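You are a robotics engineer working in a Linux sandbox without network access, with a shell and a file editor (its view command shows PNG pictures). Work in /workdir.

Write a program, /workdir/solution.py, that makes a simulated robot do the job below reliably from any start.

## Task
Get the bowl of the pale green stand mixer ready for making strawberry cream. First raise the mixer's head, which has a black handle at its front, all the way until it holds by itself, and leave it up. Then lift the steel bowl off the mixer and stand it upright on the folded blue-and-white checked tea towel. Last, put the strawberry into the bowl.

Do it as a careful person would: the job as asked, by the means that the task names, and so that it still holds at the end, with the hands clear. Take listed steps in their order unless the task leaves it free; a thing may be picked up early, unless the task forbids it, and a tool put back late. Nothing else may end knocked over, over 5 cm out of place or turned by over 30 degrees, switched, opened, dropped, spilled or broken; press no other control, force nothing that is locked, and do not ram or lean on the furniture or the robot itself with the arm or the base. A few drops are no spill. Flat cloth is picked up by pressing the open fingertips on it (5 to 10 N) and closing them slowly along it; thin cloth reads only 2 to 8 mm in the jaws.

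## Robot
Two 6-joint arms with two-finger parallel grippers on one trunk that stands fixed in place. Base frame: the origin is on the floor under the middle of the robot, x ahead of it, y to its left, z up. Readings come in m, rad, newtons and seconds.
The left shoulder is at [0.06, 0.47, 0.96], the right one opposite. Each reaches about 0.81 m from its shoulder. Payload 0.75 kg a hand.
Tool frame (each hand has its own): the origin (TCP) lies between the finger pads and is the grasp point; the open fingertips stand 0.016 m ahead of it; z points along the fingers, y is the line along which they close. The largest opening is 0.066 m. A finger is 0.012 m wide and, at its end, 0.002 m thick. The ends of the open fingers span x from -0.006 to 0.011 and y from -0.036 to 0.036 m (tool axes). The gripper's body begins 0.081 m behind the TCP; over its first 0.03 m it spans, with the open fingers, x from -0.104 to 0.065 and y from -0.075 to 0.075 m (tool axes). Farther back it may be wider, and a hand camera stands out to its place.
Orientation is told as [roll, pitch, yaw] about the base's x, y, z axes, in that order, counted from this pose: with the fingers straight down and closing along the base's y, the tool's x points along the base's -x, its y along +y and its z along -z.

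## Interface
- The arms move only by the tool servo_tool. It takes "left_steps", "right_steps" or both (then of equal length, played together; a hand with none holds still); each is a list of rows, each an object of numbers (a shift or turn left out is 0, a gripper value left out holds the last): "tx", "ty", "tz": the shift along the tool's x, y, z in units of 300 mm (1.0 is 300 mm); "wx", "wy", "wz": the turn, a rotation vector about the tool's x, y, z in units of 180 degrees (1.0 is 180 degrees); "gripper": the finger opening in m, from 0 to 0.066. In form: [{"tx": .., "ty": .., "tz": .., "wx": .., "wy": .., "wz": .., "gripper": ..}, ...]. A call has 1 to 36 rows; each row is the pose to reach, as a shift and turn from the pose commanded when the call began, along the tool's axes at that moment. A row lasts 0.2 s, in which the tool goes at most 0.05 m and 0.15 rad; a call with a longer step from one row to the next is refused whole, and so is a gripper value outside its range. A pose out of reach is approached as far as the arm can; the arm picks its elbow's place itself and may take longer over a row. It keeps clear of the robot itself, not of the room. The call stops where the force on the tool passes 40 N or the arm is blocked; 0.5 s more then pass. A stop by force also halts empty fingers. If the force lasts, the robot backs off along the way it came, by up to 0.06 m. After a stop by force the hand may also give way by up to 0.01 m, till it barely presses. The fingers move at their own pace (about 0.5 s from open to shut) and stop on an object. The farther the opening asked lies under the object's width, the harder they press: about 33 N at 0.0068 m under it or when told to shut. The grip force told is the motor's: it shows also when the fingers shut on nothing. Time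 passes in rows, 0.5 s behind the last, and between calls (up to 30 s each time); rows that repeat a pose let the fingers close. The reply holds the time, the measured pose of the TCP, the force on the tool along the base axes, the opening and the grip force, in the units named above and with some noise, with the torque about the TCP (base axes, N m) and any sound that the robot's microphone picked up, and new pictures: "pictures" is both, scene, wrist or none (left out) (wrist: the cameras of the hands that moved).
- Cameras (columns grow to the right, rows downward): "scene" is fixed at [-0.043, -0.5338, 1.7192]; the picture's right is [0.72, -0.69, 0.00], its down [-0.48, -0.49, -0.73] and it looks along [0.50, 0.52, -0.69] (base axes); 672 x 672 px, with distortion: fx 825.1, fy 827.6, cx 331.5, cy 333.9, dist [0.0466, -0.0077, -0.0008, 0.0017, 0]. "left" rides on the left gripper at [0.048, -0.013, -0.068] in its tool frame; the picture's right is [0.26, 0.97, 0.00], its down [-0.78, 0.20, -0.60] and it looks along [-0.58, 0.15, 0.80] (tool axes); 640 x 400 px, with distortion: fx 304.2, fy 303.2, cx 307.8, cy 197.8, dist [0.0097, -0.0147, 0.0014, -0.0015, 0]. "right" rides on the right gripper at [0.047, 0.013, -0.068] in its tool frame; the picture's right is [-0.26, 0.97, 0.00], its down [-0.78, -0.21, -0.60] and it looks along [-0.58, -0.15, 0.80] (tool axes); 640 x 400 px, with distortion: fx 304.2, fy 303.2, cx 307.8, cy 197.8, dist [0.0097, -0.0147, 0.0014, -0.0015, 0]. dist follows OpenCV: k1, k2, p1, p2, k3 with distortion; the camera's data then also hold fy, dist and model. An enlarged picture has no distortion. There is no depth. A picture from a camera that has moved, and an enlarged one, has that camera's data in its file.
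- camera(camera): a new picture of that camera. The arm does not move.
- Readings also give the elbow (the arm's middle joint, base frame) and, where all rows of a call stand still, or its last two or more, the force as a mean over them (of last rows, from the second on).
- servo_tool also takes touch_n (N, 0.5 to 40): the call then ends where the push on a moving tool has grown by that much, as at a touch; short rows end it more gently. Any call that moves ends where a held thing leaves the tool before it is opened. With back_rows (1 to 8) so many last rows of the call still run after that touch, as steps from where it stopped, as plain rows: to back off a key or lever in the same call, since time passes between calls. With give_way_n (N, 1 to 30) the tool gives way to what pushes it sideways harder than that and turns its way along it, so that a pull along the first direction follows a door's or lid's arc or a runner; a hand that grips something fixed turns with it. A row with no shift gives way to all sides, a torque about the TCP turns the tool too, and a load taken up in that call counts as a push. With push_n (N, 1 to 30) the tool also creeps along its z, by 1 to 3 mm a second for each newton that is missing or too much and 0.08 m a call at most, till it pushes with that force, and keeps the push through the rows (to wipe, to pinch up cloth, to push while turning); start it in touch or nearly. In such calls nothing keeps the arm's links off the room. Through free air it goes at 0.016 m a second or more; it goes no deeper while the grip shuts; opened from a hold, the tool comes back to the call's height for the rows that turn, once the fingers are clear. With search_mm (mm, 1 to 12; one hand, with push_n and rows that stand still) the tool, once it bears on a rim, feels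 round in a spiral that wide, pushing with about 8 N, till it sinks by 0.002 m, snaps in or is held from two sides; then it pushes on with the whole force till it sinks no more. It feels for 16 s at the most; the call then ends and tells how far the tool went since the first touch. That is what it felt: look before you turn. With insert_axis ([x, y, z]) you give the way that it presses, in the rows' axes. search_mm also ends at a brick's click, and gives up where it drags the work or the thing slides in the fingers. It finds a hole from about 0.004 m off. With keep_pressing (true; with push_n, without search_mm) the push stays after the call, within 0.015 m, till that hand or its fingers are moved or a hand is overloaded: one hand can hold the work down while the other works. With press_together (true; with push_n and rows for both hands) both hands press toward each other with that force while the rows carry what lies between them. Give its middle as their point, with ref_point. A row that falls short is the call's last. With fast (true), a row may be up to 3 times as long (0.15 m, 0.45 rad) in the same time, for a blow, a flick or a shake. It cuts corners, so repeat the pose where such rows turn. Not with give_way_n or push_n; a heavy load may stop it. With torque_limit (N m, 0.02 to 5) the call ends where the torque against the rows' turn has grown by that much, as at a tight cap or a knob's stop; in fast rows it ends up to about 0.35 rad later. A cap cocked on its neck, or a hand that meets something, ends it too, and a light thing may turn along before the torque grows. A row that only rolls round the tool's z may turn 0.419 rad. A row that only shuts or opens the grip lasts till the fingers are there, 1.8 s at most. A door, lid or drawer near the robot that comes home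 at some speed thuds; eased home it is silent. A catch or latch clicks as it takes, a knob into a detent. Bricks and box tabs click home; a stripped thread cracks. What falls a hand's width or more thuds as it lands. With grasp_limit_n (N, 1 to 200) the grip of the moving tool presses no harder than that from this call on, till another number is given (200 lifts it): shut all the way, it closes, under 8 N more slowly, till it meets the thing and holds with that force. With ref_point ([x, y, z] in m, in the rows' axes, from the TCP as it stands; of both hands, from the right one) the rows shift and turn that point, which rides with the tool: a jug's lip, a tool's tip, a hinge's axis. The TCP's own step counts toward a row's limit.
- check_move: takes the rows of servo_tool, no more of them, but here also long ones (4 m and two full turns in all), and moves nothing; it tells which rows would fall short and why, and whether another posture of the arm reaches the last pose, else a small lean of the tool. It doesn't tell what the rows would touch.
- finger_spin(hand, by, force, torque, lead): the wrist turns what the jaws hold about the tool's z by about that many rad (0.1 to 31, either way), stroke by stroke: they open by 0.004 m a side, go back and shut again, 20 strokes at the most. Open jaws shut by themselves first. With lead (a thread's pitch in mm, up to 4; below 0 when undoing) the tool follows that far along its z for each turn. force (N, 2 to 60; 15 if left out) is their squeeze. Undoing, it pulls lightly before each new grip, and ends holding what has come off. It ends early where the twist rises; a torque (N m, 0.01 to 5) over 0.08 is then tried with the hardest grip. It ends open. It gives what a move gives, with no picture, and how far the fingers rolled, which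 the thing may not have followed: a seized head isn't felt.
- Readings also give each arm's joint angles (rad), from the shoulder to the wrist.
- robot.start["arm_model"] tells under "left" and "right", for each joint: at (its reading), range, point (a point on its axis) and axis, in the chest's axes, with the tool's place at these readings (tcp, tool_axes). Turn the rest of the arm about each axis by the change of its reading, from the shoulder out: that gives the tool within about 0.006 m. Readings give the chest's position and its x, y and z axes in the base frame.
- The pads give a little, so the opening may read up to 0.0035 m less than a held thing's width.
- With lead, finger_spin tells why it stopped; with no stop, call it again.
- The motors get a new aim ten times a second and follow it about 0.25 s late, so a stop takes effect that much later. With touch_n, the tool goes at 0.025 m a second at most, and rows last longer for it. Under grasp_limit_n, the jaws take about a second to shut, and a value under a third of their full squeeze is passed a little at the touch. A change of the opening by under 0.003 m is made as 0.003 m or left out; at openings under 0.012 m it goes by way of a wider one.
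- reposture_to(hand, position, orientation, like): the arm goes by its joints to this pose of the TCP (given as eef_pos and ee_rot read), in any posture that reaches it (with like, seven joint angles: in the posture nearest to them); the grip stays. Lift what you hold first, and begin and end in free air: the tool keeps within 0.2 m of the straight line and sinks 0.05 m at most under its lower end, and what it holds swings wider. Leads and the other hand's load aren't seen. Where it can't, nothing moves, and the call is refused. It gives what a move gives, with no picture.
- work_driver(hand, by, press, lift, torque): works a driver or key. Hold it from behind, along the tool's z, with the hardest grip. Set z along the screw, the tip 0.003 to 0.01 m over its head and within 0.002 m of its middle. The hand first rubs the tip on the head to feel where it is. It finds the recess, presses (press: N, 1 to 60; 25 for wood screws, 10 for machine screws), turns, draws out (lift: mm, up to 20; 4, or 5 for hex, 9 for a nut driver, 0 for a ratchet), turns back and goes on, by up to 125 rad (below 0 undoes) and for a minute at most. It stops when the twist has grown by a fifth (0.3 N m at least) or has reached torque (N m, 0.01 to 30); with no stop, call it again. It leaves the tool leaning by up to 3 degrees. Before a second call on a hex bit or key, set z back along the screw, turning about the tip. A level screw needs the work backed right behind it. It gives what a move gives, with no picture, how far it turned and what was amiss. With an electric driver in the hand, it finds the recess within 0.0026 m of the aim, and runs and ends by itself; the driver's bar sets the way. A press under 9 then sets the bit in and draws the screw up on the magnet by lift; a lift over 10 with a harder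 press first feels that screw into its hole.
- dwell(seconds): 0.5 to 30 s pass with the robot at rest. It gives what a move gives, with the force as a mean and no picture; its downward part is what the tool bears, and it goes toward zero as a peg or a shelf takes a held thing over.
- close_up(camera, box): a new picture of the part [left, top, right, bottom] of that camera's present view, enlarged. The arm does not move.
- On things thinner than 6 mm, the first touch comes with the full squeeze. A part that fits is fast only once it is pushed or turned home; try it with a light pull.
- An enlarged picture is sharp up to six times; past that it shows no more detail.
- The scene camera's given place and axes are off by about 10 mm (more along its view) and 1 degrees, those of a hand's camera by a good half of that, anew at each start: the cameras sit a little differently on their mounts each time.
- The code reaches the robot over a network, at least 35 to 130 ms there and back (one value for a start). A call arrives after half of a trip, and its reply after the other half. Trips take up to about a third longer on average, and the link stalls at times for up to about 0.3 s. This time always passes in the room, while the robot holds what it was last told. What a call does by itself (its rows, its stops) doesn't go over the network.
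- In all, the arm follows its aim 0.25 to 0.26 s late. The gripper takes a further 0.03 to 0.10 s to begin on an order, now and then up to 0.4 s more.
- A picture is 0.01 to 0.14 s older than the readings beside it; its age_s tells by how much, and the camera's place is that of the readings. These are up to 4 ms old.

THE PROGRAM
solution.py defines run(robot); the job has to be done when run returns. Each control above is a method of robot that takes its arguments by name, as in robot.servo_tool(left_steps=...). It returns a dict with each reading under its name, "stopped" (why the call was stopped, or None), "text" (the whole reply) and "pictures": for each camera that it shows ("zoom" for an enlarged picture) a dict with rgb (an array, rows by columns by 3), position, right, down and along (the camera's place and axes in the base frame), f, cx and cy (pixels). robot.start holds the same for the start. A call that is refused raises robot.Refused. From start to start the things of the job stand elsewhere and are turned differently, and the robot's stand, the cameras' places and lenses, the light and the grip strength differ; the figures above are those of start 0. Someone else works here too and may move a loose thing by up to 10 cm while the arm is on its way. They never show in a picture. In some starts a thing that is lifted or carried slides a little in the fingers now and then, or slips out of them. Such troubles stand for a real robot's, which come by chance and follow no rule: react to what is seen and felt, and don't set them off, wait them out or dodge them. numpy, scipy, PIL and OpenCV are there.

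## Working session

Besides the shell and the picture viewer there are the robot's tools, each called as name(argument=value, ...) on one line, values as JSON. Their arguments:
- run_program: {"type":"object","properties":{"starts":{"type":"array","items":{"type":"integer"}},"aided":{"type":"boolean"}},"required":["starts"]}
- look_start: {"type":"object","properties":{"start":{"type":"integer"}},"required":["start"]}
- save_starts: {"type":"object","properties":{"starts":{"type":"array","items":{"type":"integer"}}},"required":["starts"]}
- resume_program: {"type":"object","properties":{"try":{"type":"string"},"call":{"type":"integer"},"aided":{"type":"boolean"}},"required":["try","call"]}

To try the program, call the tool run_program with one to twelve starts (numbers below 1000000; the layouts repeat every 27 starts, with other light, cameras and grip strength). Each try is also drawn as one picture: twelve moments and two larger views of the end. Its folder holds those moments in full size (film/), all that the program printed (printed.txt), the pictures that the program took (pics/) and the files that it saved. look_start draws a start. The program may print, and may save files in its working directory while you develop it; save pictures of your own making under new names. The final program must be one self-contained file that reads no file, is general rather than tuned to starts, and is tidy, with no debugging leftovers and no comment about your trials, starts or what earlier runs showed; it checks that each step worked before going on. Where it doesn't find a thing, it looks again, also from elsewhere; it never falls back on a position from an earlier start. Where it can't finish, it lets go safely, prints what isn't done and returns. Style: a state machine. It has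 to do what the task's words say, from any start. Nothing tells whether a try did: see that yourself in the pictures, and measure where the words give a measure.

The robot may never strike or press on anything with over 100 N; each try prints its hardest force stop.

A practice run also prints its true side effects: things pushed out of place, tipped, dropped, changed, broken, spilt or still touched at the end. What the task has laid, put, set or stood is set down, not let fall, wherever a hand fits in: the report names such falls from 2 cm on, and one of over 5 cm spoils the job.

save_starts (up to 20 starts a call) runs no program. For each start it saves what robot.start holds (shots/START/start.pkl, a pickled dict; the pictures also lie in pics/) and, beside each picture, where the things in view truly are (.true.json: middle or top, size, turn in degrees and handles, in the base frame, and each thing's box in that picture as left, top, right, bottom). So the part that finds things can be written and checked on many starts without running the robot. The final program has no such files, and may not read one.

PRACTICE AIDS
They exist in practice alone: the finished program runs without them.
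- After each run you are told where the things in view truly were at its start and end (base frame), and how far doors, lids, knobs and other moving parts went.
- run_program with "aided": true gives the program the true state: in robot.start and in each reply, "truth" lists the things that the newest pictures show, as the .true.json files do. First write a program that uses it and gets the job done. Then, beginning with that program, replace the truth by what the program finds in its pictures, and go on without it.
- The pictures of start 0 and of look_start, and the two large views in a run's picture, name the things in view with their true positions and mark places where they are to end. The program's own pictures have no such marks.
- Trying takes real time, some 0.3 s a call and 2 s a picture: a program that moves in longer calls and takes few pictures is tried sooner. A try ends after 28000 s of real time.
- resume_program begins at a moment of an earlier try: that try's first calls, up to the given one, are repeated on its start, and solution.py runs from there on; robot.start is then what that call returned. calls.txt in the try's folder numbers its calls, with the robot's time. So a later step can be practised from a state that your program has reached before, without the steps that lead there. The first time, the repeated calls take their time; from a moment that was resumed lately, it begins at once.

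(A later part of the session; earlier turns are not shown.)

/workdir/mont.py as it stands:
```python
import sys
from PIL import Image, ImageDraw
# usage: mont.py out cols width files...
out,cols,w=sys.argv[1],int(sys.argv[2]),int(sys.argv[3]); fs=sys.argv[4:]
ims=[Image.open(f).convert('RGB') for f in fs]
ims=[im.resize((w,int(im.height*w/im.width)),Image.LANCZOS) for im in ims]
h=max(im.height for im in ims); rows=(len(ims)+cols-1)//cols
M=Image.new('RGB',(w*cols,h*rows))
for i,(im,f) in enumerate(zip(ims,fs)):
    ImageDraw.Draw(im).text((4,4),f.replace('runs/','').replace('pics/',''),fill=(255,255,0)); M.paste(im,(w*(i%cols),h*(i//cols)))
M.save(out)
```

```bash
cd /workdir/dev; cat e_world.py f_plan.py
```

```text
# ---------------------------------------------------------------- what is known


class Estimate:
    """A Kalman filter for the mixer's place and for how far the joint readings and the cameras are off."""

    JOINTS = [0.025] * 3 + [0.045] * 3
    HAND_CAMERA = [0.0055] * 3 + [0.007] * 3
    SPREADS = {"left": JOINTS, "right": JOINTS, "left camera": HAND_CAMERA, "right camera": HAND_CAMERA,
               "scene camera": [0.009, 0.009, 0.012] + [0.012] * 3, "mixer": [0.02] * 3 + [0, 0, 0.07]}

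    def __init__(self):
        self.slices = {name: slice(6 * k, 6 * k + 6) for k, name in enumerate(self.SPREADS)}
        self.x = np.zeros(6 * len(self.slices))
        self.cover = np.diag(np.ravel(list(self.SPREADS.values())) ** 2)
        self.guess_mixer(pose())

    def __getitem__(self, name):
        return self.x[self.slices[name]]

    def guess_mixer(self, mixer):
        self.mixer, self.base = mixer, inv(mixer)

    def loosen(self, name, share):
        part = self.slices[name]
        self.cover[part, part] += np.diag(np.multiply(self.SPREADS[name], share) ** 2)

    def with_error(self, name, camera):
        return camera @ nudged(pose(), self[name + " camera"])

    def varied(self, change):
        other = copy.copy(self)
        other.x = self.x + change
        other.base = inv(nudged(self.mixer, other["mixer"]))
        return other

    def fit(self, view, camera, outlines, noise):
        """Fits outlines to a view whose pose is camera(estimate); gives the fit and the estimate after it."""
        start = camera(self)
        slope = np.column_stack([gap(start, camera(self.varied(d))) for d in np.eye(len(self.x)) * 1e-4]) * 1e4
        before = slope @ self.cover @ slope.T + np.diag(np.repeat(noise, 3) ** 2)
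        spread = np.linalg.cholesky(before)
        fit = Fit(view.seen_from(start), outlines, spread, start[:3, 3])
        after = spread @ inv(fit.knowledge + np.eye(6)) @ spread.T
        gain = self.cover @ slope.T @ inv(before)
        result = self.varied(gain @ fit.x)
        result.cover = self.cover - gain @ (before - after) @ gain.T
        return fit, result

    def adopt(self, other):
        self.__dict__.update(other.__dict__)


class World:
    """Where the things are, in the mixer's frame."""

    def __init__(self):
        self.column, self.foot = Solid(COLUMN), Solid(FOOT)
        self.set_head(0.0)
        self.set_bowl(pose(SEAT))
        self.towel = self.berry = None

    def set_head(self, angle):
        self.angle, self.head_pose = angle, pose(axes=about_y(-angle))
        rod = np.vstack([HANDLE + d * HANDLE_RADIUS for d in np.vstack([np.eye(3), -np.eye(3)])])
        self.head, self.hub, self.beater, self.handle = (
            Solid(placed(self.head_pose, points)) for points in (HEAD, HUB, BEATER, rod))

    def set_bowl(self, rim):
        self.bowl, self.bowl_hull = rim, Solid(placed(rim, BOWL))

    def in_sight(self, eye, points, but=None):
        solids = [s for s in (self.head, self.hub, self.column, self.foot, self.bowl_hull) if s is not but]
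        return ~np.any([solid.hides(eye, points, -0.003) for solid in solids], 0)

    def outlines(self, *names):
        """A function that gives the named things' visible outlines for a view."""
        def for_view(view):
            eye, result = view.eye, {}
            for name in names:
                if name == "head":
                    cue, rows = "green", self.head.outline(eye, 0.006)
                elif name == "handle":
                    cue, rows = "dark", tube_outline(placed(self.head_pose, HANDLE), HANDLE_RADIUS, eye, 0.005)
                elif name == "foot":
                    cue, rows = "blue", self.foot.outline(eye, 0.025)
                elif name == "towel":
                    cue, rows = "blue", Solid(placed(self.towel, TOWEL)).outline(eye, 0.008)
                else:
                    cue, rows = "any", circle_outline(self.bowl, BOWL_RADIUS)
                result[name] = cue, rows[self.in_sight(eye, rows[:, 0])]
            return result
        return for_view

    def clearance(self, points, bowl=True, handle=True):
        """How far each point is from the nearest thing."""
        solids = [self.head, self.hub, self.beater, self.column, self.foot] + [self.handle] * handle
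        distances = [solid.distance(points) for solid in solids] + [points[:, 2] - TABLE]
        if bowl:
            local = placed(inv(self.bowl), points)
            section = np.column_stack([norm(local[:, :2], axis=1), local[:, 2]])[:, None] - BOWL_WALL[:-1]
            pieces = np.diff(BOWL_WALL, axis=0)
            along = np.clip((section * pieces).sum(2) / (pieces * pieces).sum(1), 0, 1)
            distances.append(norm(section - along[..., None] * pieces, axis=2).min(1))
        return np.min(distances, 0)


# ---------------------------------------------------------------- finding things


def blobs(mask, least):
    """The pixels of each patch of a mask that has at least that many, the largest first."""
    count, labels, stats, _ = cv2.connectedComponentsWithStats(mask.astype(np.uint8))
    order = [k for k in 1 + np.argsort(-stats[1:, 4]) if stats[k, 4] >= least]
    return [np.argwhere(labels == k)[:, ::-1] for k in order[:8]]


def mixer_guesses(view, world):
    """Likely poses of the shut mixer, in the frame of the view's camera."""
    green = cv2.GaussianBlur(view.maps["green"], (0, 0), 2)
    level = (np.median(green) + 2 * np.percentile(green, 98.5)) / 3
    hinge_height = USUAL_TABLE_HEIGHT - TABLE
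    outlines = world.outlines("head", "handle", "rim", "foot")
    shifts = lattice((-0.15, 0.15), (-0.08, 0.08), (0, 0), 0.01)
    guesses = []
    for pixels in blobs(green > level, 1200)[:2]:
        middle = view.at_height([pixels.mean(0)], hinge_height + 0.07)[0] * FLAT + UP * hinge_height
        blur = round(0.006 * view.focal[0] / norm(middle - view.eye)) + 1
        for yaw in np.arange(0, 360, 10) * DEG:
            mixer = pose(middle - 0.12 * heading(yaw), about_z(yaw))
            local = view.seen_from(inv(mixer) @ view.camera)
            score = np.zeros(len(shifts))
            for cue, rows in outlines(local).values():
                if len(rows):
                    spots = local.project(rows[:, :1] + shifts).swapaxes(1, 2)
                    score += local.edge_score(cue, spots, local.normals(rows), blur) - 0.3 * len(rows)
            guesses.append((score.max(), mixer @ pose(shifts[score.argmax()])))
    guesses = [mixer for _, mixer in sorted(guesses, key=lambda guess: -guess[0])]
    return guesses[:4] + [mixer for mixer in guesses[4:] if mixer[:3, 0] @ guesses[0][:3, 0] < 0][:2]


def find_towel(view, world):
    """The towel's pose, or None. A square is matched to the checks in a plan view of the table."""
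    cell, span = 0.004, 0.8
    grid = lattice((-span, span), (-span, span), (TABLE + 0.012, TABLE + 0.012), cell + 1e-9)
    side = round(np.sqrt(len(grid)))
    u, v = view.project(grid).astype(np.float32).T.reshape(2, side, side)
    blue, dark = (cv2.remap(view.maps[name], u, v, cv2.INTER_LINEAR) for name in ("blue", "dark"))
    seen = view.shows(grid, 1)
    seen[seen] = world.in_sight(view.eye, grid[seen])
    seen, uncovered = seen.reshape(side, side), view.shows(grid).reshape(side, side)
    texture = cv2.blur(np.abs(blue - cv2.blur(blue, (7, 7))), (5, 5))
    checks = seen & (cv2.dilate(blue * seen, np.ones((5, 5))) > 0.25) & (texture > 0.1) & (cv2.blur(dark, (5, 5)) < -1.9)
    votes = np.where(checks, 1, -1.0 * (seen & uncovered)).astype(np.float32)
    best = (0.25 * (TOWEL_SIDE / cell) ** 2, None)
    offsets = lattice((-0.12, 0.12), (-0.12, 0.12), (0, 0), cell + 1e-9)
    for yaw in np.arange(0, 90, 7.5) * DEG:
        square = np.abs(offsets @ about_z(yaw)).max(1) < TOWEL_SIDE / 2
        score = cv2.filter2D(votes, -1, square.reshape(round(np.sqrt(len(square))), -1).astype(np.float32))
        if score.max() > best[0]:
            best = (score.max(), pose(grid[score.argmax()] * FLAT + UP * TABLE, about_z(yaw)))
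    if best[1] is None:
        return None
    trial = copy.copy(world)
    trial.towel = best[1]
    spread = np.diag([0.008, 0.008, 0, 0, 0, 0.08])[:, [0, 1, 5]]
    fit = Fit(view, trial.outlines("towel"), spread, trial.towel[:3, 3])
    if fit.holds("towel", 20, 0.4):
        return fit.carry(trial.towel)
    return trial.towel if best[0] > 0.7 * (TOWEL_SIDE / cell) ** 2 else None


def berry_sightings(view):
    """For each round red patch: the ray to its middle and its distance, were it the strawberry."""
    sightings = []
    for pixels in blobs(view.maps["red"] > 0.75, 30):
        rays = view.rays(cv2.convexHull(pixels.astype(np.int32))[:, 0])
        ray = unit(rays.mean(0))
        across = tool_axes(ray, view.camera[:3, 0])
        flat = (rays @ across)[:, :2].astype(np.float32) * 1000
        (x, y), radius = cv2.minEnclosingCircle(flat)
        area = cv2.contourArea(flat)
        if area > 1.3 * radius ** 2:
            sightings.append((unit(across @ [x, y, 1000]), 1000 * BERRY_RADIUS / np.sqrt(area / np.pi)))
    return sightings


def find_berry(view, world, floor=TABLE):
    """The middle of the strawberry, lying on a level at that height, or None."""
    for ray, distance in berry_sightings(view):
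        length = (floor + 0.45 * BERRY_HEIGHT - view.eye[2]) / min(ray[2], -1e-3)
        if 0.75 < distance / length < 1.4:
            return view.eye + length * ray
    return None


# ---------------------------------------------------------------- planning

FULL_STRETCH = 0.598
FINGER_SPLAY, WALL_SLOPE = 5.5 * DEG, 3 * DEG
JOINT_COST = np.array([2, 2, 1.5, 0.7, 0.7, 0.4])


def between(a, b, pitch=0.012):
    """Poses on the straight way from a to b, without a."""
    step = gap(a, b)
    count = int(max(norm(step[:3]), 0.2 * norm(step[3:])) / pitch) + 1
    return [nudged(a, step * (k + 1) / count) for k in range(count)]


def along(tools, pitch=0.012):
    return [tools[0]] + [tool for a, b in zip(tools, tools[1:]) for tool in between(a, b, pitch)]


def backed(tool, distance):
    return shifted(tool, -distance * tool[:3, 2])


def overreach(arm, tool):
    """How far a pose lies beyond the arm's reach; negative within it."""
    return norm(backed(tool, HAND_LENGTH)[:3, 3] - arm.root[:3, 3]) - FULL_STRETCH


def within_reach(arm, tool):
    outward = unit(backed(tool, HAND_LENGTH)[:3, 3] - arm.root[:3, 3])
    return shifted(tool, -max(overreach(arm, tool), 0) * outward)


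def travel(a, b):
    return np.abs(a - b) @ JOINT_COST


def rocked(start, goal):
    """A short reach with a nearly straight arm, in which elbow and shoulder take turns and the wrist makes up for it.

    Moving together, their friction would read as a collision.
    """
    stages = np.linspace(start, goal, int(abs(goal[2] - start[2]) / 0.05) + 2)
    back = (stages[1][1] - start[1] + 0.005) * np.array([0, -1, 0, 0, 4 * np.cos(goal[3]), 0])
    return [q for stage in stages[1:] for q in (stage + back, stage + [0, 0, 0.005, 0, 0, 0])]


class HandleGrip:
    """A hold on the head's handle: on its bar from the front, or on its corner from the side."""

    def __init__(self, arm, side, first, last, flip):
        self.arm, self.side, self.first, self.last, self.flip = arm, side, first, last, flip
        self.point = np.array([0.299, 0.029 * side, 0.056] if side else [0.311, 0.008 * np.sign(arm.root[1, 3]), 0.056])

    def tool(self, angle):
        head = about_y(-angle)
        point = head @ self.point
        slant = self.first + (self.last - self.first) * angle / HEAD_TRAVEL
        if self.side:
            axes = head @ tool_axes([-np.sin(slant), -self.side * np.cos(slant), 0], self.flip * UP)
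        else:
            pointing = unit((point - self.arm.root[:3, 3]) * FLAT) * np.cos(slant) + UP * np.sin(slant)
            axes = tool_axes(pointing, self.flip * np.cross(pointing, [0, 1, 0]))
        return pose(point, axes)

    def arc(self, start, end):
        angles = np.linspace(start, end, int(abs(end - start) / (2.5 * DEG)) + 2)
        return [within_reach(self.arm, self.tool(angle)) for angle in angles]


class RimGrip:
    """A pinch on the bowl's wall at a bearing, the hand tilted along the rim."""

    DEPTH = 0.048

    def __init__(self, arm, bearing, tilt, flip):
        self.arm, self.bearing, self.tilt, self.flip = arm, bearing, tilt, flip
        self.depth = self.DEPTH * np.cos(tilt) ** 0.5

    def tool(self, bowl, rise=0.0, lean=0.0, out=0.0):
        """The pose of the pinch, or one on the way to it: higher, leaning outward, farther out."""
        radial = heading(self.bearing)
        tangent = np.cross(UP, radial)
        upward = UP * np.cos(WALL_SLOPE + lean) + radial * np.sin(WALL_SLOPE + lean)
        normal = np.cross(tangent, upward)
        back = (upward * np.cos(self.tilt) + tangent * np.sin(self.tilt)) * np.cos(FINGER_SPLAY) + normal * np.sin(FINGER_SPLAY)
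        crossing = radial * (BOWL_RADIUS + out) - tangent * np.tan(self.tilt) * self.depth / 2
        tip = crossing - upward * (self.depth - rise)
        return bowl @ pose(tip + 0.016 * back, tool_axes(-back, self.flip * normal))


class Planner:
    def __init__(self, world, arms):
        self.world, self.arms = world, arms
        self.chance = np.random.default_rng(0)

    def hand_room(self, tool, opening=OPEN, world=None, **touching):
        """The hand's least distance from the things; the fingers may touch what is named as False."""
        world = world or self.world
        tips = placed(tool, fingers(opening).reshape(-1, 3))
        return min(world.clearance(placed(tool, HAND_BODY)).min(), world.clearance(tips, **touching).min())

    def room(self, arm, q, opening=OPEN, world=None, **touching):
        """The same for the whole arm, which also keeps off the other arm and the robot's stand."""
        tool, line = arm.parts(q)
        other = next(a for a in self.arms.values() if a is not arm)
        other_tool, other_line = other.parts(other.joints)
        mine = np.vstack([line, placed(tool, HAND_BODY[::7]), tool[:3, 3]])
        theirs = np.vstack([other_line, placed(other_tool, HAND_BODY[::7]), other_tool[:3, 3]])
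        apart = norm(mine[:, None] - theirs, axis=2).min() - 2 * LINK_RADIUS
        local = placed(inv(arm.root), mine[4:])
        off_stand = np.maximum(local[:, 0] - 0.13, local[:, 2] + 0.1).min()
        links = (world or self.world).clearance(line).min() - LINK_RADIUS
        return min(self.hand_room(tool, opening, world, **touching), links, apart, off_stand)

    def route(self, arm, goal, margin=0.04):
        """Joint angles that lead to the goal through free air, or None."""
        start = arm.joints
        ends = [(q, self.room(arm, q, arm.opening)) for q in (start, goal)]

        def free(a, b):
            steps = np.linspace(a, b, int(travel(a, b) / 0.12) + 3)[1:-1]
            for q in self.chance.permutation(steps):
                needed = min(margin, *[room - 0.004 + 0.03 * travel(q, end) for end, room in ends])
                if self.room(arm, q, arm.opening) < needed:
                    return False
            return True

        if free(start, goal):
            return [goal]
        stray = np.array([0.3, 0.35, 0.35, 0.4, 0.5, 0.4])
        ways = [[start + (goal - start) * share + self.chance.normal(size=6) * stray * self.chance.uniform(0.2, 1.5)
                 for share in shares] for shares in [(0.5,), (0.2,), (0.8,), (0.1, 0.9), (0, 1)] * 150]
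        ways = [way + [goal] for way in ways if (np.array(way) > JOINT_LOW).all() and (np.array(way) < JOINT_HIGH).all()]
        for way in sorted(ways, key=lambda way: sum(map(travel, [start] + way, way))):
            if all(self.room(arm, q, arm.opening) > margin for q in way[:-1]) and all(map(free, [start] + way, way)):
                return way
        return None

    def viewpoints(self, arm, target, distance, slopes=(35, 50, 65, 80), margin=0.07):
        """Joint angles from which the hand's camera has the target between the fingers, the nearest first."""
        ray = unit([0, -0.25, 1])
        sight = tool_axes(ray, np.array([0.0, 1, 0]))
        options = []
        for bearing, slope, roll in itertools.product(range(0, 360, 20), slopes, range(0, 360, 30)):
            outward = heading(bearing * DEG) * np.cos(slope * DEG) + UP * np.sin(slope * DEG)
            axes = tool_axes(-outward, heading(bearing * DEG + np.pi / 2)) @ about_z(roll * DEG) @ sight.T
            options += arm.postures(pose(target + distance * outward, axes) @ inv(arm.mount))
        for q in sorted(options, key=lambda q: travel(q, arm.joints) + 3 * max(0.4 - abs(q[4]), 0)):
            if self.room(arm, q) > margin:
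                yield q

    def handle_grip(self):
        """The best hold for raising the head from where it is, with the posture to start from."""
        worlds = [copy.copy(self.world) for _ in range(4)]
        for world, angle in zip(worlds, np.linspace(self.world.angle, HEAD_TRAVEL, 4)):
            world.set_head(angle)
        styles = [(0, first, last) for first in (-30, -15, 0) for last in range(-30, 25, 5) if last >= first]
        styles += [(side, slant, slant) for side in (1, -1) for slant in (0, 5, 10, 15, 20)]
        best = (-np.inf, None, None)
        for arm, (side, first, last), flip in itertools.product(self.arms.values(), styles, (1, -1)):
            grip = HandleGrip(arm, side, first * DEG, last * DEG, flip)
            tools = [grip.tool(world.angle) for world in worlds]
            beyond = max(overreach(arm, tool) for tool in tools)
            if beyond > 0.012 or (not side and max(abs(tool[1, 2]) for tool in tools) > 0.6):
                continue
            room = min(self.hand_room(tools[0], 0.04, handle=False),
                       *[self.hand_room(tool, 0.02, world, handle=False) for tool, world in zip(tools, worlds)])
            for q in arm.postures(backed(tools[0], 0.09)):
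                path = arm.trace(tools[:1] + grip.arc(self.world.angle, HEAD_TRAVEL), q)
                if path is not None:
                    score = (min(room, 0.012) - 0.15 * max(beyond + 0.08, 0) - 0.004 * abs(side)
                             - 0.0005 * (travel(arm.joints, q) + sum(map(travel, path, path[1:]))))
                    best = max(best, (score, grip, q), key=lambda option: option[0])
        return best[1:]
```

```bash
cd /workdir/dev; cat g_job.py z_dev.py util.py; cat ../show.sh ../s2.sh
```

```text
# ---------------------------------------------------------------- the job


class Job:
    """A state machine: each state is a method that gives the next state."""

    def __init__(self, robot):
        self.robot = robot
        self.estimate, self.world = Estimate(), World()
        self.arms = {side: Arm(robot, side, self.estimate) for side in ("left", "right")}
        self.planner = Planner(self.world, self.arms)
        self.scene = None

    # Looking

    def picture(self, name):
        reply = self.robot.camera(camera=name)
        return reply["pictures"][name]

    def view(self, name, picture=None):
        """A view through a camera, and that camera's pose as a function of the estimate."""
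        picture = picture or self.picture(name)
        given = camera_pose(picture)
        occluders = [points for side, arm in self.arms.items() if side != name for points in arm.silhouettes()]
        if name == "scene":
            def camera(estimate):
                return estimate.base @ estimate.with_error(name, given)
        else:
            arm = self.arms[name]
            reading, root = arm.reading, pose(arm.shoulder)
            mount = inv(root @ linkage(reading)[2]) @ given
            occluders += list(placed(arm.tool, fingers(arm.opening, FINGER_WEDGE)))

            def camera(estimate):
                return estimate.base @ root @ linkage(reading + estimate[name])[2] @ estimate.with_error(name, mount)
        return View(picture, camera(self.estimate), occluders), camera

    def calibrate_camera(self, arm, picture):
        """Finds how a hand's camera sits on its mount from where it sees the fingers."""
        wedges = [Solid(points) for points in fingers(arm.opening, FINGER_WEDGE)]

        def outlines(view):
            rows = np.vstack([wedge.outline(view.eye, 0.002) for wedge in wedges])
            return {"fingers": ("any", rows[rows[:, 0, 2] > -0.03])}

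        fit, after = self.estimate.fit(View(picture, arm.mount), lambda estimate: estimate.with_error(arm.side, arm.mount),
                                       outlines, (0.0005, 0.002))
        arm.calibrated = fit.holds("fingers", 40, 0.75)
        if arm.calibrated:
            self.estimate.adopt(after)

    def look(self, name, things=None, picture=None):
        """Takes a picture and corrects the estimate by the known things in it; gives the view and if that worked."""
        picture = picture or self.picture(name)
        if name != "scene":
            if not self.arms[name].calibrated:
                self.calibrate_camera(self.arms[name], picture)
            self.estimate.loosen(name, 0.1)
        view, camera = self.view(name, picture)
        outlines = self.world.outlines(*(things or ("head", "handle", "rim", "foot")))
        fit, after = self.estimate.fit(view, camera, outlines, (0.001, 0.002 if name == "scene" else 0.004))
        self.last_fit = fit
        if not fit.holds(None, 25, 0.55):
            return view, False
        self.estimate.adopt(after)
        return fit.view, True

    def locate_mixer(self, name, picture=None):
        picture = picture or self.picture(name)
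        self.estimate.guess_mixer(pose())
        view, camera = self.view(name, picture)
        options = []
        for guess in mixer_guesses(view, self.world):
            self.estimate.guess_mixer(guess)
            options.append(self.estimate.fit(view, camera, self.world.outlines("head", "handle", "rim", "foot"), (0.001, 0.002)))
        options = [option for option in options if option[0].holds("head", 40, 0.6) and option[0].holds("rim", 15, 0.65)]
        if not options:
            self.estimate.guess_mixer(pose())
            return False
        fit, after = max(options, key=lambda option: sum(option[0].found.values()))
        self.estimate.adopt(after)
        self.world.towel, self.world.berry = find_towel(fit.view, self.world), find_berry(fit.view, self.world)
        return True

    def head_angle(self, view):
        """The head's angle as a view shows it, or None."""
        options = []
        for angle in np.arange(0, 55, 10) * DEG:
            trial = copy.copy(self.world)
            trial.set_head(angle)
            fit = Fit(view, trial.outlines("head", "handle"), np.array([[0, 0, 0, 0, 0.06, 0]]).T, np.zeros(3))
            if fit.holds("head", 25, 0.5):
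                options.append((fit.found["head"] / (fit.tried["head"] + 20), angle + fit.x[4]))
        return max(options)[1] if options else None

    # Moving

    def settle(self, arm, goal, tolerance=0.003, **options):
        """Takes up what the soft joints have fallen short of a goal."""
        for _ in range(3):
            if norm(gap(arm.tool, arm.tool_at(goal)) * np.repeat([1, 0.1], 3)) < tolerance:
                return
            arm.play([goal], **options)

    def go(self, arm, goal, margin=0.04):
        """Goes to a posture through free air."""
        for _ in range(3):
            way = self.planner.route(arm, goal, margin)
            if way is None:
                raise Trouble(f"the {arm.side} arm has no free way")
            if arm.play(way) and np.abs(arm.joints - goal).max() < 0.15:
                return
        raise Trouble(f"the {arm.side} arm does not get through")

    def slide(self, arm, tools, pace=0.5, tolerance=0.003, **options):
        """Follows a run of poses that begins about where the hand is."""
        path = arm.trace([within_reach(arm, tool) for tool in along(tools)], arm.joints)
        if path is None:
            raise Trouble(f"the {arm.side} arm cannot follow its way")
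        if not arm.play(path[1:] or path, pace, **options):
            raise Trouble(f"the {arm.side} arm was stopped")
        self.settle(arm, path[-1], tolerance, **options)

    def inspect(self, arm, target, distance, tries=3, **options):
        """Gives views of a target from one place after another."""
        eyes = []
        for q in self.planner.viewpoints(arm, target, distance, **options):
            eye = (arm.tool_at(q) @ arm.mount)[:3, 3]
            if all(norm(eye - other) > 0.4 * distance for other in eyes) and self.planner.route(arm, q):
                self.go(arm, q)
                yield self.look(arm.side)
                eyes.append(eye)
                if len(eyes) == tries:
                    return

    def get_bearings(self, arm, target):
        """Shows the mixer to a hand's camera, so that this arm knows where it is."""
        if not any(seen for _, seen in self.inspect(arm, target, 0.3, margin=0.09)):
            raise Trouble(f"the {arm.side} hand's camera does not make out the mixer")

    # States

    def find_mixer(self):
        for side, arm in self.arms.items():
            self.calibrate_camera(arm, self.robot.start["pictures"][side])
        if self.locate_mixer("scene", self.robot.start["pictures"]["scene"]):
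            return self.grasp_handle
        raise Trouble("the mixer was not found")

    def grasp_handle(self):
        grip, _ = self.planner.handle_grip()
        if grip is None:
            raise Trouble("no hand reaches the head's handle")
        self.get_bearings(grip.arm, placed(self.world.head_pose, [0.27, 0, 0]))
        grip, start = self.planner.handle_grip()
        if grip is None:
            raise Trouble("no hand reaches the head's handle")
        self.hold, arm, angle = grip, grip.arm, self.world.angle
        self.go(arm, start)
        self.look(arm.side)
        self.slide(arm, [backed(grip.tool(angle), distance) for distance in (0.09, 0.045)])
        self.look(arm.side)
        arm.grip(0.04)
        self.slide(arm, [backed(grip.tool(angle), distance) for distance in (0.045, 0.03)])
        self.slide(arm, [backed(grip.tool(angle), distance) for distance in (0.03, 0)], pace=0.3)
        arm.grip(0.0)
        if not 0.004 < arm.opening < 0.018:
            raise Trouble("the fingers missed the handle")
        return self.raise_head

    def raise_head(self):
        grip, arm = self.hold, self.hold.arm

        def polar(point):
            return np.arctan2(point[2], point[0])

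        zero = polar(arm.tool[:3, 3]) - self.world.angle
        angle, step, stalls = self.world.angle, 2 * DEG, 0
        for _ in range(120):
            grip.point = about_y(angle) @ arm.tool[:3, 3]
            path = arm.trace(grip.arc(angle, angle + step), arm.joints)
            if path is None:
                break
            arm.direct_load(unit(np.cross(arm.tool[:3, 3], [0, 1, 0])), 0.068)
            arm.sag[2] -= 0.0002 * max(arm.stretching_force - 5, 0)
            if path[-1][2] < min(1.1, path[0][2] - 0.03) and not grip.side:
                free = arm.play(rocked(arm.joints, path[-1]), 0.2, loaded=True)
            else:
                free = arm.play(path[1:], 0.25, loaded=True)
            if not free:
                arm.load *= 0.4
            angle, before = polar(arm.tool[:3, 3]) - zero, angle
            step = np.clip(1.2 * (angle - before), 1.2 * DEG, 5 * DEG if angle < HEAD_TRAVEL - 12 * DEG else 2 * DEG)
            print('angle', angle / DEG)
            stalls = stalls + 1 if angle - before < 0.2 * DEG else 0
            if stalls > (1 if angle > HEAD_TRAVEL - 2 * DEG else 14) or angle > HEAD_TRAVEL + 1.5 * DEG or arm.opening < 0.003:
                break
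        self.world.set_head(np.clip(angle, 0, HEAD_TRAVEL))
        return self.release_handle

    def release_handle(self):
        arm = self.hold.arm
        arm.unload()
        arm.grip(0.024)
        self.hold.point = about_y(self.world.angle) @ arm.tool[:3, 3]
        tool = self.hold.tool(self.world.angle)
        self.slide(arm, [tool, backed(tool, 0.04), shifted(backed(tool, 0.09), 0.02 * UP)], tolerance=0.02)
        arm.grip(OPEN)
        return self.check_head

    def check_head(self):
        view, _ = self.view("scene")
        angle = self.head_angle(view)
        print('seen angle', angle and angle / DEG)
        return None

    def perform(self, state):
        return state()

    def run(self, state):
        while state:
            state = self.perform(state)


def run(robot):
    job = Job(robot)
    job.run(job.find_mixer)


# ================= dev only
import pickle, base64, time as _time, traceback
np.set_printoptions(suppress=True, linewidth=220)
RESUME = None
class Spy:
    def __init__(s, robot): s.r = robot; s.start = robot.start; s.Refused = robot.Refused; s.n = 0; s.truth = {}; s.note(robot.start); s.job = None
    def note(s, r):
        for t in r.get('truth') or []: s.truth[t['name']] = t
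    def __getattr__(s, name):
        def call(**kw):
            r = getattr(s.r, name)(**kw); s.n += 1; s.note(r); s.last = r
            if name == 'servo_tool':
                k = 'left' if 'left_steps' in kw else 'right'
                ex = [l.replace('the force on the tool passed its limit at 40 N (the readings are from after the stop)', 'FORCE').replace('; the commanded pose is now the measured one', '').replace(' (left hand)', '').replace(' (right hand)', '')[:150] for l in r['text'].split('\n') if l and not l.startswith(('t:', 'left_', 'right_', 'chest', 'right joints', 'left joints', 'stops so'))]
                s.line = f"   #{s.n} t={r['t']:.0f} {k[0]} rows={len(kw[k+'_steps'])} F={r[k+'_wrist_force']} w={r[k+'_width']} g={r[k+'_grasp_force']}" + (f' {ex}' if ex else '')
            return r
        return call
_command = Arm.command
def command(self, rows, **o):
    r = _command(self, rows, **o); print(self.robot.line, 'p', (self.tool[:3, 3]*1e3).round().astype(int), 'q', self.joints.round(2)); return r
def torques(arm, r):
    q = arm.reading; T = linkage(q)[2]
    J = np.column_stack([gap(T, linkage(q + d)[2]) for d in np.eye(6)*1e-5])*1e5
    return -J.T @ np.r_[r[arm.side + '_wrist_force'], r[arm.side + '_moment']]
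_follow = Arm.follow
VERBOSE = False
def follow(self, aims, pace):
    ok = _follow(self, aims, pace)
    if VERBOSE: print('      lead', ((self.aim - self.reading)*1e3).round().astype(int))
    return ok
Arm.follow = follow
Arm.command = command
class DevJob(Job):
    def true_mixer(s):
        T = s.robot.truth
        if 'stand mixer head' not in T: return None
        H = T['stand mixer head']; return pose(H['pivot'], about_z(azimuth(np.cross(UP, H['axis']))))
    def draw(s, picture, view, outl, tag=''):
        im = (255*(picture['rgb'][..., ::-1]/255.)**.75).astype(np.uint8).copy()
        im[view.hidden > 0] = im[view.hidden > 0]*0.85+[30, 0, 0]
        for name, (cue, rows) in outl.items():
            if len(rows):
                for p in view.project(rows[view.shows(rows[:, 0]), 0]): cv2.circle(im, tuple((p*8).astype(int)), 9, {'green': (0, 0, 255), 'dark': (0, 255, 255), 'any': (0, 255, 0), 'blue': (255, 0, 255)}[cue], -1, cv2.LINE_AA, 3)
        cv2.putText(im, f'{s.robot.n} {tag}', (4, 16), 0, 0.6, (0, 255, 255), 2); cv2.imwrite(f'fit_{s.robot.n:03d}.jpg', im)
    def picture(s, name):
        s.pic = Job.picture(s, name); return s.pic
    def look(s, name, things=None, picture=None):
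        before = {k: a.tool for k, a in s.arms.items()}
        view, ok = Job.look(s, name, things, picture); f = s.last_fit; M = s.true_mixer()
        d = gap(before[name], s.arms[name].tool) if name != 'scene' else f.x
        print(f'  look#{s.robot.n}', name, ok, ' '.join(f'{k}:{f.found[k]}/{f.tried[k]}' for k in f.found), 'shift', (d[:3]*1e3).round(1), np.degrees(d[3:]).round(1), '|z|', norm(f.z).round(1), '' if M is None else 'mixer err '+str((gap(M, inv(s.estimate.base))*1e3).round()[[0, 1, 2, 5]]))
        s.draw(picture or s.pic, f.view, f.outlines(f.view), name); return view, ok
    def dump(s, name):
        D = dict(est={k: getattr(s.estimate, k) for k in ('x', 'cover', 'mixer', 'base')}, world=(s.world.angle, s.world.bowl, s.world.towel, s.world.berry), truth=s.robot.truth, n=s.robot.n,
                 arms={k: {n: v for n, v in a.__dict__.items() if n not in ('robot', 'estimate')} for k, a in s.arms.items()},
                 job={k: v for k, v in s.__dict__.items() if isinstance(v, (int, float, str, bool, list, dict, set, np.ndarray)) and k not in ('arms', 'pic')})
        if isinstance(getattr(s, 'hold', None), (RimGrip, HandleGrip)): D['hold'] = (type(s.hold).__name__, s.hold.arm.side, {k: v for k, v in s.hold.__dict__.items() if k != 'arm'})
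        pickle.dump(D, open(f'state_{s.robot.n:03d}_{name}.pkl', 'wb'))
    def perform(s, state):
        T = s.robot.truth
        print(f'== {state.__name__} call {s.robot.n} cpu {_time.process_time():.0f}', {k.split()[-1]: v['now'] if k.endswith('head') else v['centre'] + [v.get('tilt')] for k, v in T.items() if k.split()[-1] in ('head', 'bowl', 'strawberry')} if T else ''); s.dump(state.__name__)
        try: return state()
        except Trouble as e: print('   TROUBLE', e); raise
def restore(spy):
    D = pickle.loads(base64.b64decode(RESUME)); s = object.__new__(DevJob); s.robot = spy; s.estimate = Estimate(); s.estimate.__dict__.update(D['est']); s.world = World(); s.__dict__.update(D['job'])
    s.world.set_head(D['world'][0]); s.world.set_bowl(D['world'][1]); s.world.towel, s.world.berry = D['world'][2:]; s.arms = {}; spy.truth = {**D['truth'], **spy.truth}; spy.n = D['n']
    for k, v in D['arms'].items(): a = s.arms[k] = object.__new__(Arm); a.__dict__.update(v); a.robot, a.estimate = spy, s.estimate
    if 'hold' in D: s.hold = object.__new__(globals()[D['hold'][0]]); s.hold.__dict__.update(D['hold'][2]); s.hold.arm = s.arms[D['hold'][1]]
    [a.read(spy.start) for a in s.arms.values()]; s.planner = Planner(s.world, s.arms); return s
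def run(robot):
    spy = Spy(robot); job = restore(spy) if RESUME else DevJob(spy)
    try: job.run(getattr(job, FIRST) if RESUME else job.find_mixer)
    except Exception: print(traceback.format_exc())
    job.dump('end')
    print(' ' * 1500 + '.')
import json,pickle,glob,sys,time
for f in ('a_base.py','b_shapes.py','c_view.py','d_arm.py','e_world.py','f_plan.py','g_job.py'): exec(compile(open('/workdir/dev/'+f).read(),f,'exec'))
np.set_printoptions(suppress=True,linewidth=200)
def pic(png):
    d=json.load(open(png[:-3]+'json')); d['rgb']=cv2.imread(png)[...,::-1].copy(); return d
def truth_of(s):
    T={x['name']:x for x in json.load(open(f'/workdir/shots/{s if s<40 else s%27}/pics/000_scene.true.json'))['things']}
    return T,pose(T['stand mixer head']['pivot'],about_z(np.radians(T['mixer bowl']['yaw']-90)))
def overlay(d,view,outl,extra=None):
    im=(255*(d['rgb'][...,::-1]/255.)**.75).astype(np.uint8).copy()
    im[view.hidden>0]=im[view.hidden>0]*0.7+[60,0,0]
    for name,(cue,rows) in outl.items():
        if len(rows):
            for p in view.project(rows[view.shows(rows[:,0]),0]): cv2.circle(im,tuple((p*8).astype(int)),9,{'green':(0,0,255),'dark':(0,255,255),'any':(0,255,0),'blue':(255,0,255),'red':(255,255,0)}[cue],-1,cv2.LINE_AA,3)
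    if extra: cv2.putText(im,extra,(4,16),0,0.5,(0,255,255))
    return im
def sheet(ims,cols,w,out='/tmp/a.png'):
    ims=[cv2.resize(i,(w,int(i.shape[0]*w/i.shape[1])),interpolation=cv2.INTER_AREA) for i in ims]; h=max(i.shape[0] for i in ims)
    M=np.zeros((h*((len(ims)+cols-1)//cols),w*cols,3),np.uint8)
    for k,i in enumerate(ims): M[h*(k//cols):h*(k//cols)+i.shape[0],w*(k%cols):w*(k%cols+1)]=i
    cv2.imwrite(out,M)
class Fake:
    class Refused(Exception): pass
    def __init__(s,n): s.start=pickle.load(open(f'/workdir/shots/{n}/start.pkl','rb'))
#!/bin/bash
sed -E "s/the force on the tool passed its limit at 40 N \(the readings are from after the stop\); the commanded pose is now the measured one/FORCE/; s/, 'beater'.*//; s/\{'r head'.*'r bowl'/{'bowl'/; s/ \((left|right) hand\)//" /workdir/runs/$1/printed.txt | cut -c1-${2:-200}
#!/bin/bash
# condensed: one line per call
/workdir/show.sh $1 ${2:-170} | sed -E "s/\['stopped in row ([0-9]+): FORCE'\]/STOP\1/" | paste -sd' ' | sed -E 's/ +(#|==|look#)/\n\1/g; s/ +/ /g; s/([0-9]\.[0-9]{2})[0-9]{5,}/\1/g'
```

```bash
cd /workdir; ls runs | tail -30; ls runs/018_start1 runs/018_start1/film runs/018_start1/pics 2>/dev/null | head -80; ./s2.sh 018_start7 | head -50
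```

```text
003_start0
003_start2
003_start6
004_start0
005_start11
006_start2
007_start11
008_start0
008_start11
008_start3
009_start1
009_start11
009_start2
010_start1
011_start1
011_start11
012_start11
013_start1
013_start11
014_start1
015_start1
016_start1
017_start1
018_start14
018_start15
018_start28
018_start3
018_start4
018_start7
== find_mixer call 0 cpu 0 {'head': -0.0, 'bowl': [0.658, 0.18, 0.866, 0], 'strawberry': [0.407, -0.042, 0.768, 0]}
== grasp_handle call 0 cpu 3 {'head': -0.0, 'bowl': [0.658, 0.18, 0.866, 0], 'strawberry': [0.407, -0.042, 0.768, 0]}
#1 t=6 l rows=12 F=[-12.0, 8.9, -5.0] w=0.066 g=0.0 p [ 224 -161 124] q [-0.61 0.14 1.43 -0.07 0.78 -1. ] lead [-11 -12 11 -1 -15 -13]
look#2 left True head:65/78 handle:19/39 rim:45/46 foot:2/5 shift [ 9.8 17. 3.9] [ 1.5 -0.4 -1.1] |z| 1.5 mixer err [ 13. -7. 3. -17.]
#3 t=12 l rows=24 F=[-7.5, 13.9, 2.3] w=0.066 g=0.2 p [ 300 -122 56] q [-0.97 0.54 1.54 1.9 1.02 -0.6 ] lead [-7 -1 -1 6 5 -5]
look#4 left True head:2/8 handle:24/40 rim:6/6 foot:0/0 shift [ 7.3 -1.8 7.7] [ 1.9 -1.6 -1.1] |z| 1.5 mixer err [ 9. -6. 6. -14.]
#5 t=14 l rows=4 F=[-11.8, 13.2, 2.2] w=0.066 g=0.1 p [301 -75 57] q [-0.9 0.62 1.38 1.91 0.95 -0.53] lead [ 2 0 -2 0 -7 -10]
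look#6 left True head:11/19 handle:18/36 rim:10/12 foot:0/0 shift [ 0.7 -0.5 0.1] [-0.1 0.3 -0.3] |z| 0.6 mixer err [ 9. -6. 5. -13.]
#7 t=15 l rows=3 F=[-12.4, 12.5, 0.8] w=0.04 g=0.0 p [302 -75 57] q [-0.9 0.62 1.38 1.91 0.95 -0.52]
#8 t=16 l rows=1 F=[-12.3, 13.1, 1.6] w=0.04 g=0.1 p [299 -57 54] q [-0.87 0.66 1.32 1.89 0.92 -0.52] lead [ 0 -5 3 0 -1 -11]
#9 t=17 l rows=3 F=[-14.6, 13.4, 1.2] w=0.04 g=0.1 p [298 -29 56] q [-0.83 0.72 1.2 1.89 0.87 -0.47] lead [-2 -2 -1 -4 -2 -8]
#10 t=19 l rows=3 F=[-14.4, 10.5, 2.2] w=0.0106 g=30.0 p [298 -29 54] q [-0.83 0.73 1.2 1.88 0.87 -0.47]
== raise_head call 10 cpu 5 {'head': 0.1, 'bowl': [0.658, 0.18, 0.866, 0], 'strawberry': [0.407, -0.042, 0.768, 0]}
#11 t=20 l rows=3 F=[-1.5, -1.5, -6.9] w=0.0108 g=30.0 p [298 -29 54] q [-0.83 0.72 1.2 1.88 0.87 -0.47] lead [ 1 -48 0 -6 -6 -23] angle -0.02
#12 t=20 l rows=1 F=[2.4, -6.6, -8.1] w=0.0108 g=30.6 p [298 -29 53] q [-0.83 0.72 1.2 1.87 0.86 -0.48] lead [ 2 -51 1 12 2 -12] angle -0.09
#13 t=21 l rows=1 F=[-5.0, 3.0, -9.6] w=0.0108 g=30.1 p [298 -29 53] q [-0.83 0.72 1.2 1.87 0.87 -0.48] lead [ 3 -57 2 15 4 -11] angle -0.07
#14 t=22 l rows=1 F=[0.7, -3.5, -11.4] w=0.0108 g=29.9 p [298 -29 55] q [-0.83 0.72 1.2 1.87 0.87 -0.48] lead [ 4 -62 0 18 6 -12] angle 0.17
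#15 t=23 l rows=1 F=[-1.1, -0.9, -14.1] w=0.0108 g=30.2 p [298 -29 55] q [-0.83 0.72 1.2 1.87 0.87 -0.48] lead [ 5 -70 -3 17 7 -14] angle 0.17
#16 t=24 l rows=1 F=[9.3, -13.8, -13.9] w=0.0108 g=30.4 p [298 -29 56] q [-0.83 0.72 1.2 1.88 0.87 -0.48] lead [ 6 -76 -5 17 8 -11] angle 0.44
#17 t=24 l rows=1 F=[-0.5, -4.7, -18.5] w=0.0106 g=30.2 p [298 -29 56] q [-0.83 0.72 1.2 1.88 0.87 -0.48] lead [ 7 -82 -12 15 8 -3] angle 0.44
#18 t=25 l rows=1 F=[-7.9, 3.2, -19.5] w=0.0108 g=30.4 p [298 -29 59] q [-0.83 0.72 1.19 1.87 0.87 -0.47] lead [ 10 -87 -9 24 6 -12] angle 1.06
#19 t=26 l rows=1 F=[-9.9, 3.6, -20.8] w=0.0108 g=30.1 p [298 -29 60] q [-0.83 0.72 1.19 1.86 0.87 -0.47] lead [ 10 -95 -10 25 3 -20] angle 1.21
#20 t=27 l rows=1 F=[-2.7, -4.3, -21.5] w=0.0108 g=30.1 p [298 -29 61] q [-0.83 0.72 1.18 1.86 0.87 -0.48] lead [ 12 -102 -11 29 4 -16] angle 1.31
#21 t=27 l rows=1 F=[-5.1, -2.3, -24.6] w=0.0106 g=29.9 p [298 -29 61] q [-0.83 0.72 1.18 1.86 0.87 -0.48] lead [ 13 -106 -14 29 4 -14] angle 1.31
#22 t=28 l rows=1 F=[-4.5, -3.9, -24.5] w=0.0106 g=29.7 p [298 -29 61] q [-0.83 0.72 1.18 1.86 0.87 -0.48] lead [ 13 -106 -13 30 4 -14] angle 1.36
#23 t=29 l rows=1 F=[-6.4, -1.4, -24.8] w=0.0106 g=30.3 p [297 -29 62] q [-0.83 0.72 1.18 1.86 0.87 -0.48] lead [ 13 -105 -14 29 4 -14] angle 1.49
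#24 t=30 l rows=1 F=[-2.0, -9.3, -23.8] w=0.0106 g=29.8 p [298 -29 62] q [-0.83 0.72 1.18 1.86 0.87 -0.48] lead [ 13 -106 -12 28 4 -14] angle 1.63
#25 t=30 l rows=1 F=[-7.1, -2.6, -25.6] w=0.0106 g=30.1 p [297 -29 62] q [-0.83 0.72 1.18 1.86 0.87 -0.48] lead [ 13 -106 -14 28 3 -16] angle 1.59
#26 t=31 l rows=1 F=[-8.6, -0.8, -25.0] w=0.0106 g=30.0 p [297 -29 63] q [-0.83 0.72 1.18 1.86 0.88 -0.48] lead [ 13 -106 -11 33 1 -17] angle 1.69
#27 t=32 l rows=1 F=[-8.7, -0.4, -24.9] w=0.0106 g=30.3 p [297 -29 64] q [-0.83 0.72 1.18 1.85 0.88 -0.48] lead [ 14 -106 -10 34 0 -21] angle 1.92
#28 t=33 l rows=1 F=[-7.3, -1.1, -24.9] w=0.0108 g=30.1 p [297 -29 64] q [-0.83 0.72 1.18 1.85 0.88 -0.48] lead [ 15 -108 -8 36 -1 -22] angle 1.97
#29 t=34 l rows=1 F=[-7.4, -2.7, -24.6] w=0.0106 g=30.0 p [297 -29 64] q [-0.83 0.72 1.18 1.85 0.88 -0.48] lead [ 15 -109 -7 38 -1 -22] angle 2.00
#30 t=34 l rows=1 F=[-6.8, -2.9, -25.4] w=0.0106 g=29.8 p [297 -29 64] q [-0.83 0.72 1.18 1.85 0.88 -0.48] lead [ 15 -109 -7 38 -1 -22] angle 2.00
#31 t=35 l rows=1 F=[-6.4, -4.1, -24.9] w=0.0106 g=29.9 p [297 -28 65] q [-0.83 0.72 1.17 1.85 0.88 -0.48] lead [ 15 -109 -5 39 -1 -22] angle 2.13
#32 t=36 l rows=1 F=[-6.4, -3.2, -24.9] w=0.0106 g=30.3 p [297 -29 66] q [-0.83 0.72 1.17 1.85 0.88 -0.48] lead [ 15 -107 -7 37 -2 -22] angle 2.37
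#33 t=37 l rows=1 F=[-5.7, -4.0, -24.5] w=0.0106 g=30.1 p [296 -29 66] q [-0.83 0.72 1.17 1.85 0.88 -0.48] lead [ 16 -110 -7 37 -3 -23] angle 2.33
#34 t=37 l rows=1 F=[-0.3, -10.9, -23.2] w=0.0106 g=30.0 p [297 -28 67] q [-0.83 0.72 1.17 1.85 0.88 -0.48] lead [ 16 -110 -4 38 -3 -23] angle 2.48
#35 t=38 l rows=1 F=[-1.6, -10.8, -24.0] w=0.0106 g=30.2 p [297 -28 67] q [-0.83 0.72 1.17 1.85 0.88 -0.48] lead [ 16 -110 -6 35 -3 -23] angle 2.48
#36 t=39 l rows=1 F=[-0.5, -11.5, -24.4] w=0.0106 g=29.9 p [296 -29 68] q [-0.83 0.71 1.17 1.85 0.88 -0.48] lead [ 16 -108 -6 35 -3 -23] angle 2.73
#37 t=40 l rows=1 F=[2.2, -15.3, -24.1] w=0.0108 g=29.9 p [296 -29 68] q [-0.83 0.71 1.17 1.85 0.88 -0.48] lead [ 16 -110 -7 33 -4 -21] angle 2.73
#38 t=40 l rows=1 F=[1.6, -16.1, -23.1] w=0.0106 g=29.9 p [297 -29 68] q [-0.83 0.71 1.17 1.85 0.87 -0.48] lead [ 16 -110 -7 33 -2 -19] angle 2.68
#39 t=41 l rows=1 F=[-4.9, -7.7, -25.0] w=0.0106 g=30.3 p [297 -29 68] q [-0.83 0.71 1.17 1.84 0.87 -0.48] lead [ 16 -109 -10 34 -2 -17] angle 2.63
#40 t=42 l rows=1 F=[-0.6, -11.5, -22.6] w=0.0108 g=29.6 p [297 -29 68] q [-0.83 0.71 1.17 1.84 0.87 -0.48] lead [ 16 -108 -8 35 -2 -17] angle 2.76
#41 t=43 l rows=1 F=[-3.9, -8.9, -24.6] w=0.0108 g=30.0 p [297 -29 68] q [-0.83 0.71 1.17 1.84 0.87 -0.48] lead [ 16 -109 -9 34 -2 -16] angle 2.76
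#42 t=44 l rows=1 F=[-3.7, -9.3, -23.9] w=0.0108 g=30.1 p [297 -29 68] q [-0.83 0.71 1.17 1.84 0.87 -0.48] lead [ 16 -109 -9 34 -2 -16] angle 2.76
#43 t=44 l rows=1 F=[-2.7, -9.7, -25.0] w=0.0108 g=29.7 p [296 -28 69] q [-0.83 0.71 1.17 1.84 0.87 -0.48] lead [ 14 -109 -7 34 -2 -16] angle 2.95
#44 t=45 l rows=1 F=[-1.3, -13.6, -24.5] w=0.0108 g=29.8 p [296 -28 70] q [-0.83 0.71 1.17 1.84 0.87 -0.48] lead [ 16 -108 -7 34 -3 -18] angle 3.16
#45 t=46 l rows=1 F=[-4.1, -7.8, -23.8] w=0.0108 g=29.9 p [296 -28 70] q [-0.83 0.71 1.17 1.84 0.87 -0.48] lead [ 16 -109 -9 31 -3 -20] angle 3.14
#46 t=46 l rows=1 F=[-9.8, -2.6, -25.3] w=0.0106 g=29.7 p [296 -28 70] q [-0.83 0.71 1.17 1.84 0.87 -0.48] lead [ 16 -109 -10 33 -2 -19] angle 3.09
#47 t=47 l rows=1 F=[-8.0, -2.4, -24.4] w=0.0106 g=30.0 p [296 -28 70] q [-0.83 0.71 1.17 1.84 0.87 -0.48] lead [ 16 -109 -8 35 -2 -21] angle 3.14
```

```bash
cd /workdir; ls runs/018_start7 runs/018_start7/film runs/018_start7/pics | head -70; rm -f /tmp/a.png; python mont.py /tmp/a.png 2 640 runs/018_start7/fit_002.jpg runs/018_start7/fit_004.jpg runs/018_start7/fit_006.jpg $(ls runs/018_start7/film/* | sed -n 6p)
```

```text
runs/018_start7:
calls.txt
film
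film.png
fit_002.jpg
fit_004.jpg
fit_006.jpg
pics
printed.txt
solution.py
state_000_find_mixer.pkl
state_000_grasp_handle.pkl
state_010_raise_head.pkl
state_055_release_handle.pkl
state_059_check_head.pkl
state_060_end.pkl

runs/018_start7/film:
00_0s.png
01_6s.png
02_12s.png
03_19s.png
04_24s.png
05_29s.png
06_40s.png
07_45s.png
08_50s.png
09_57s.png
10_60s.png
11_60s.png

runs/018_start7/pics:
000_left.json
000_left.png
000_right.json
000_right.png
000_scene.json
000_scene.png
003_left.json
003_left.png
006_left.json
006_left.png
008_left.json
008_left.png
070_scene.json
070_scene.png
```

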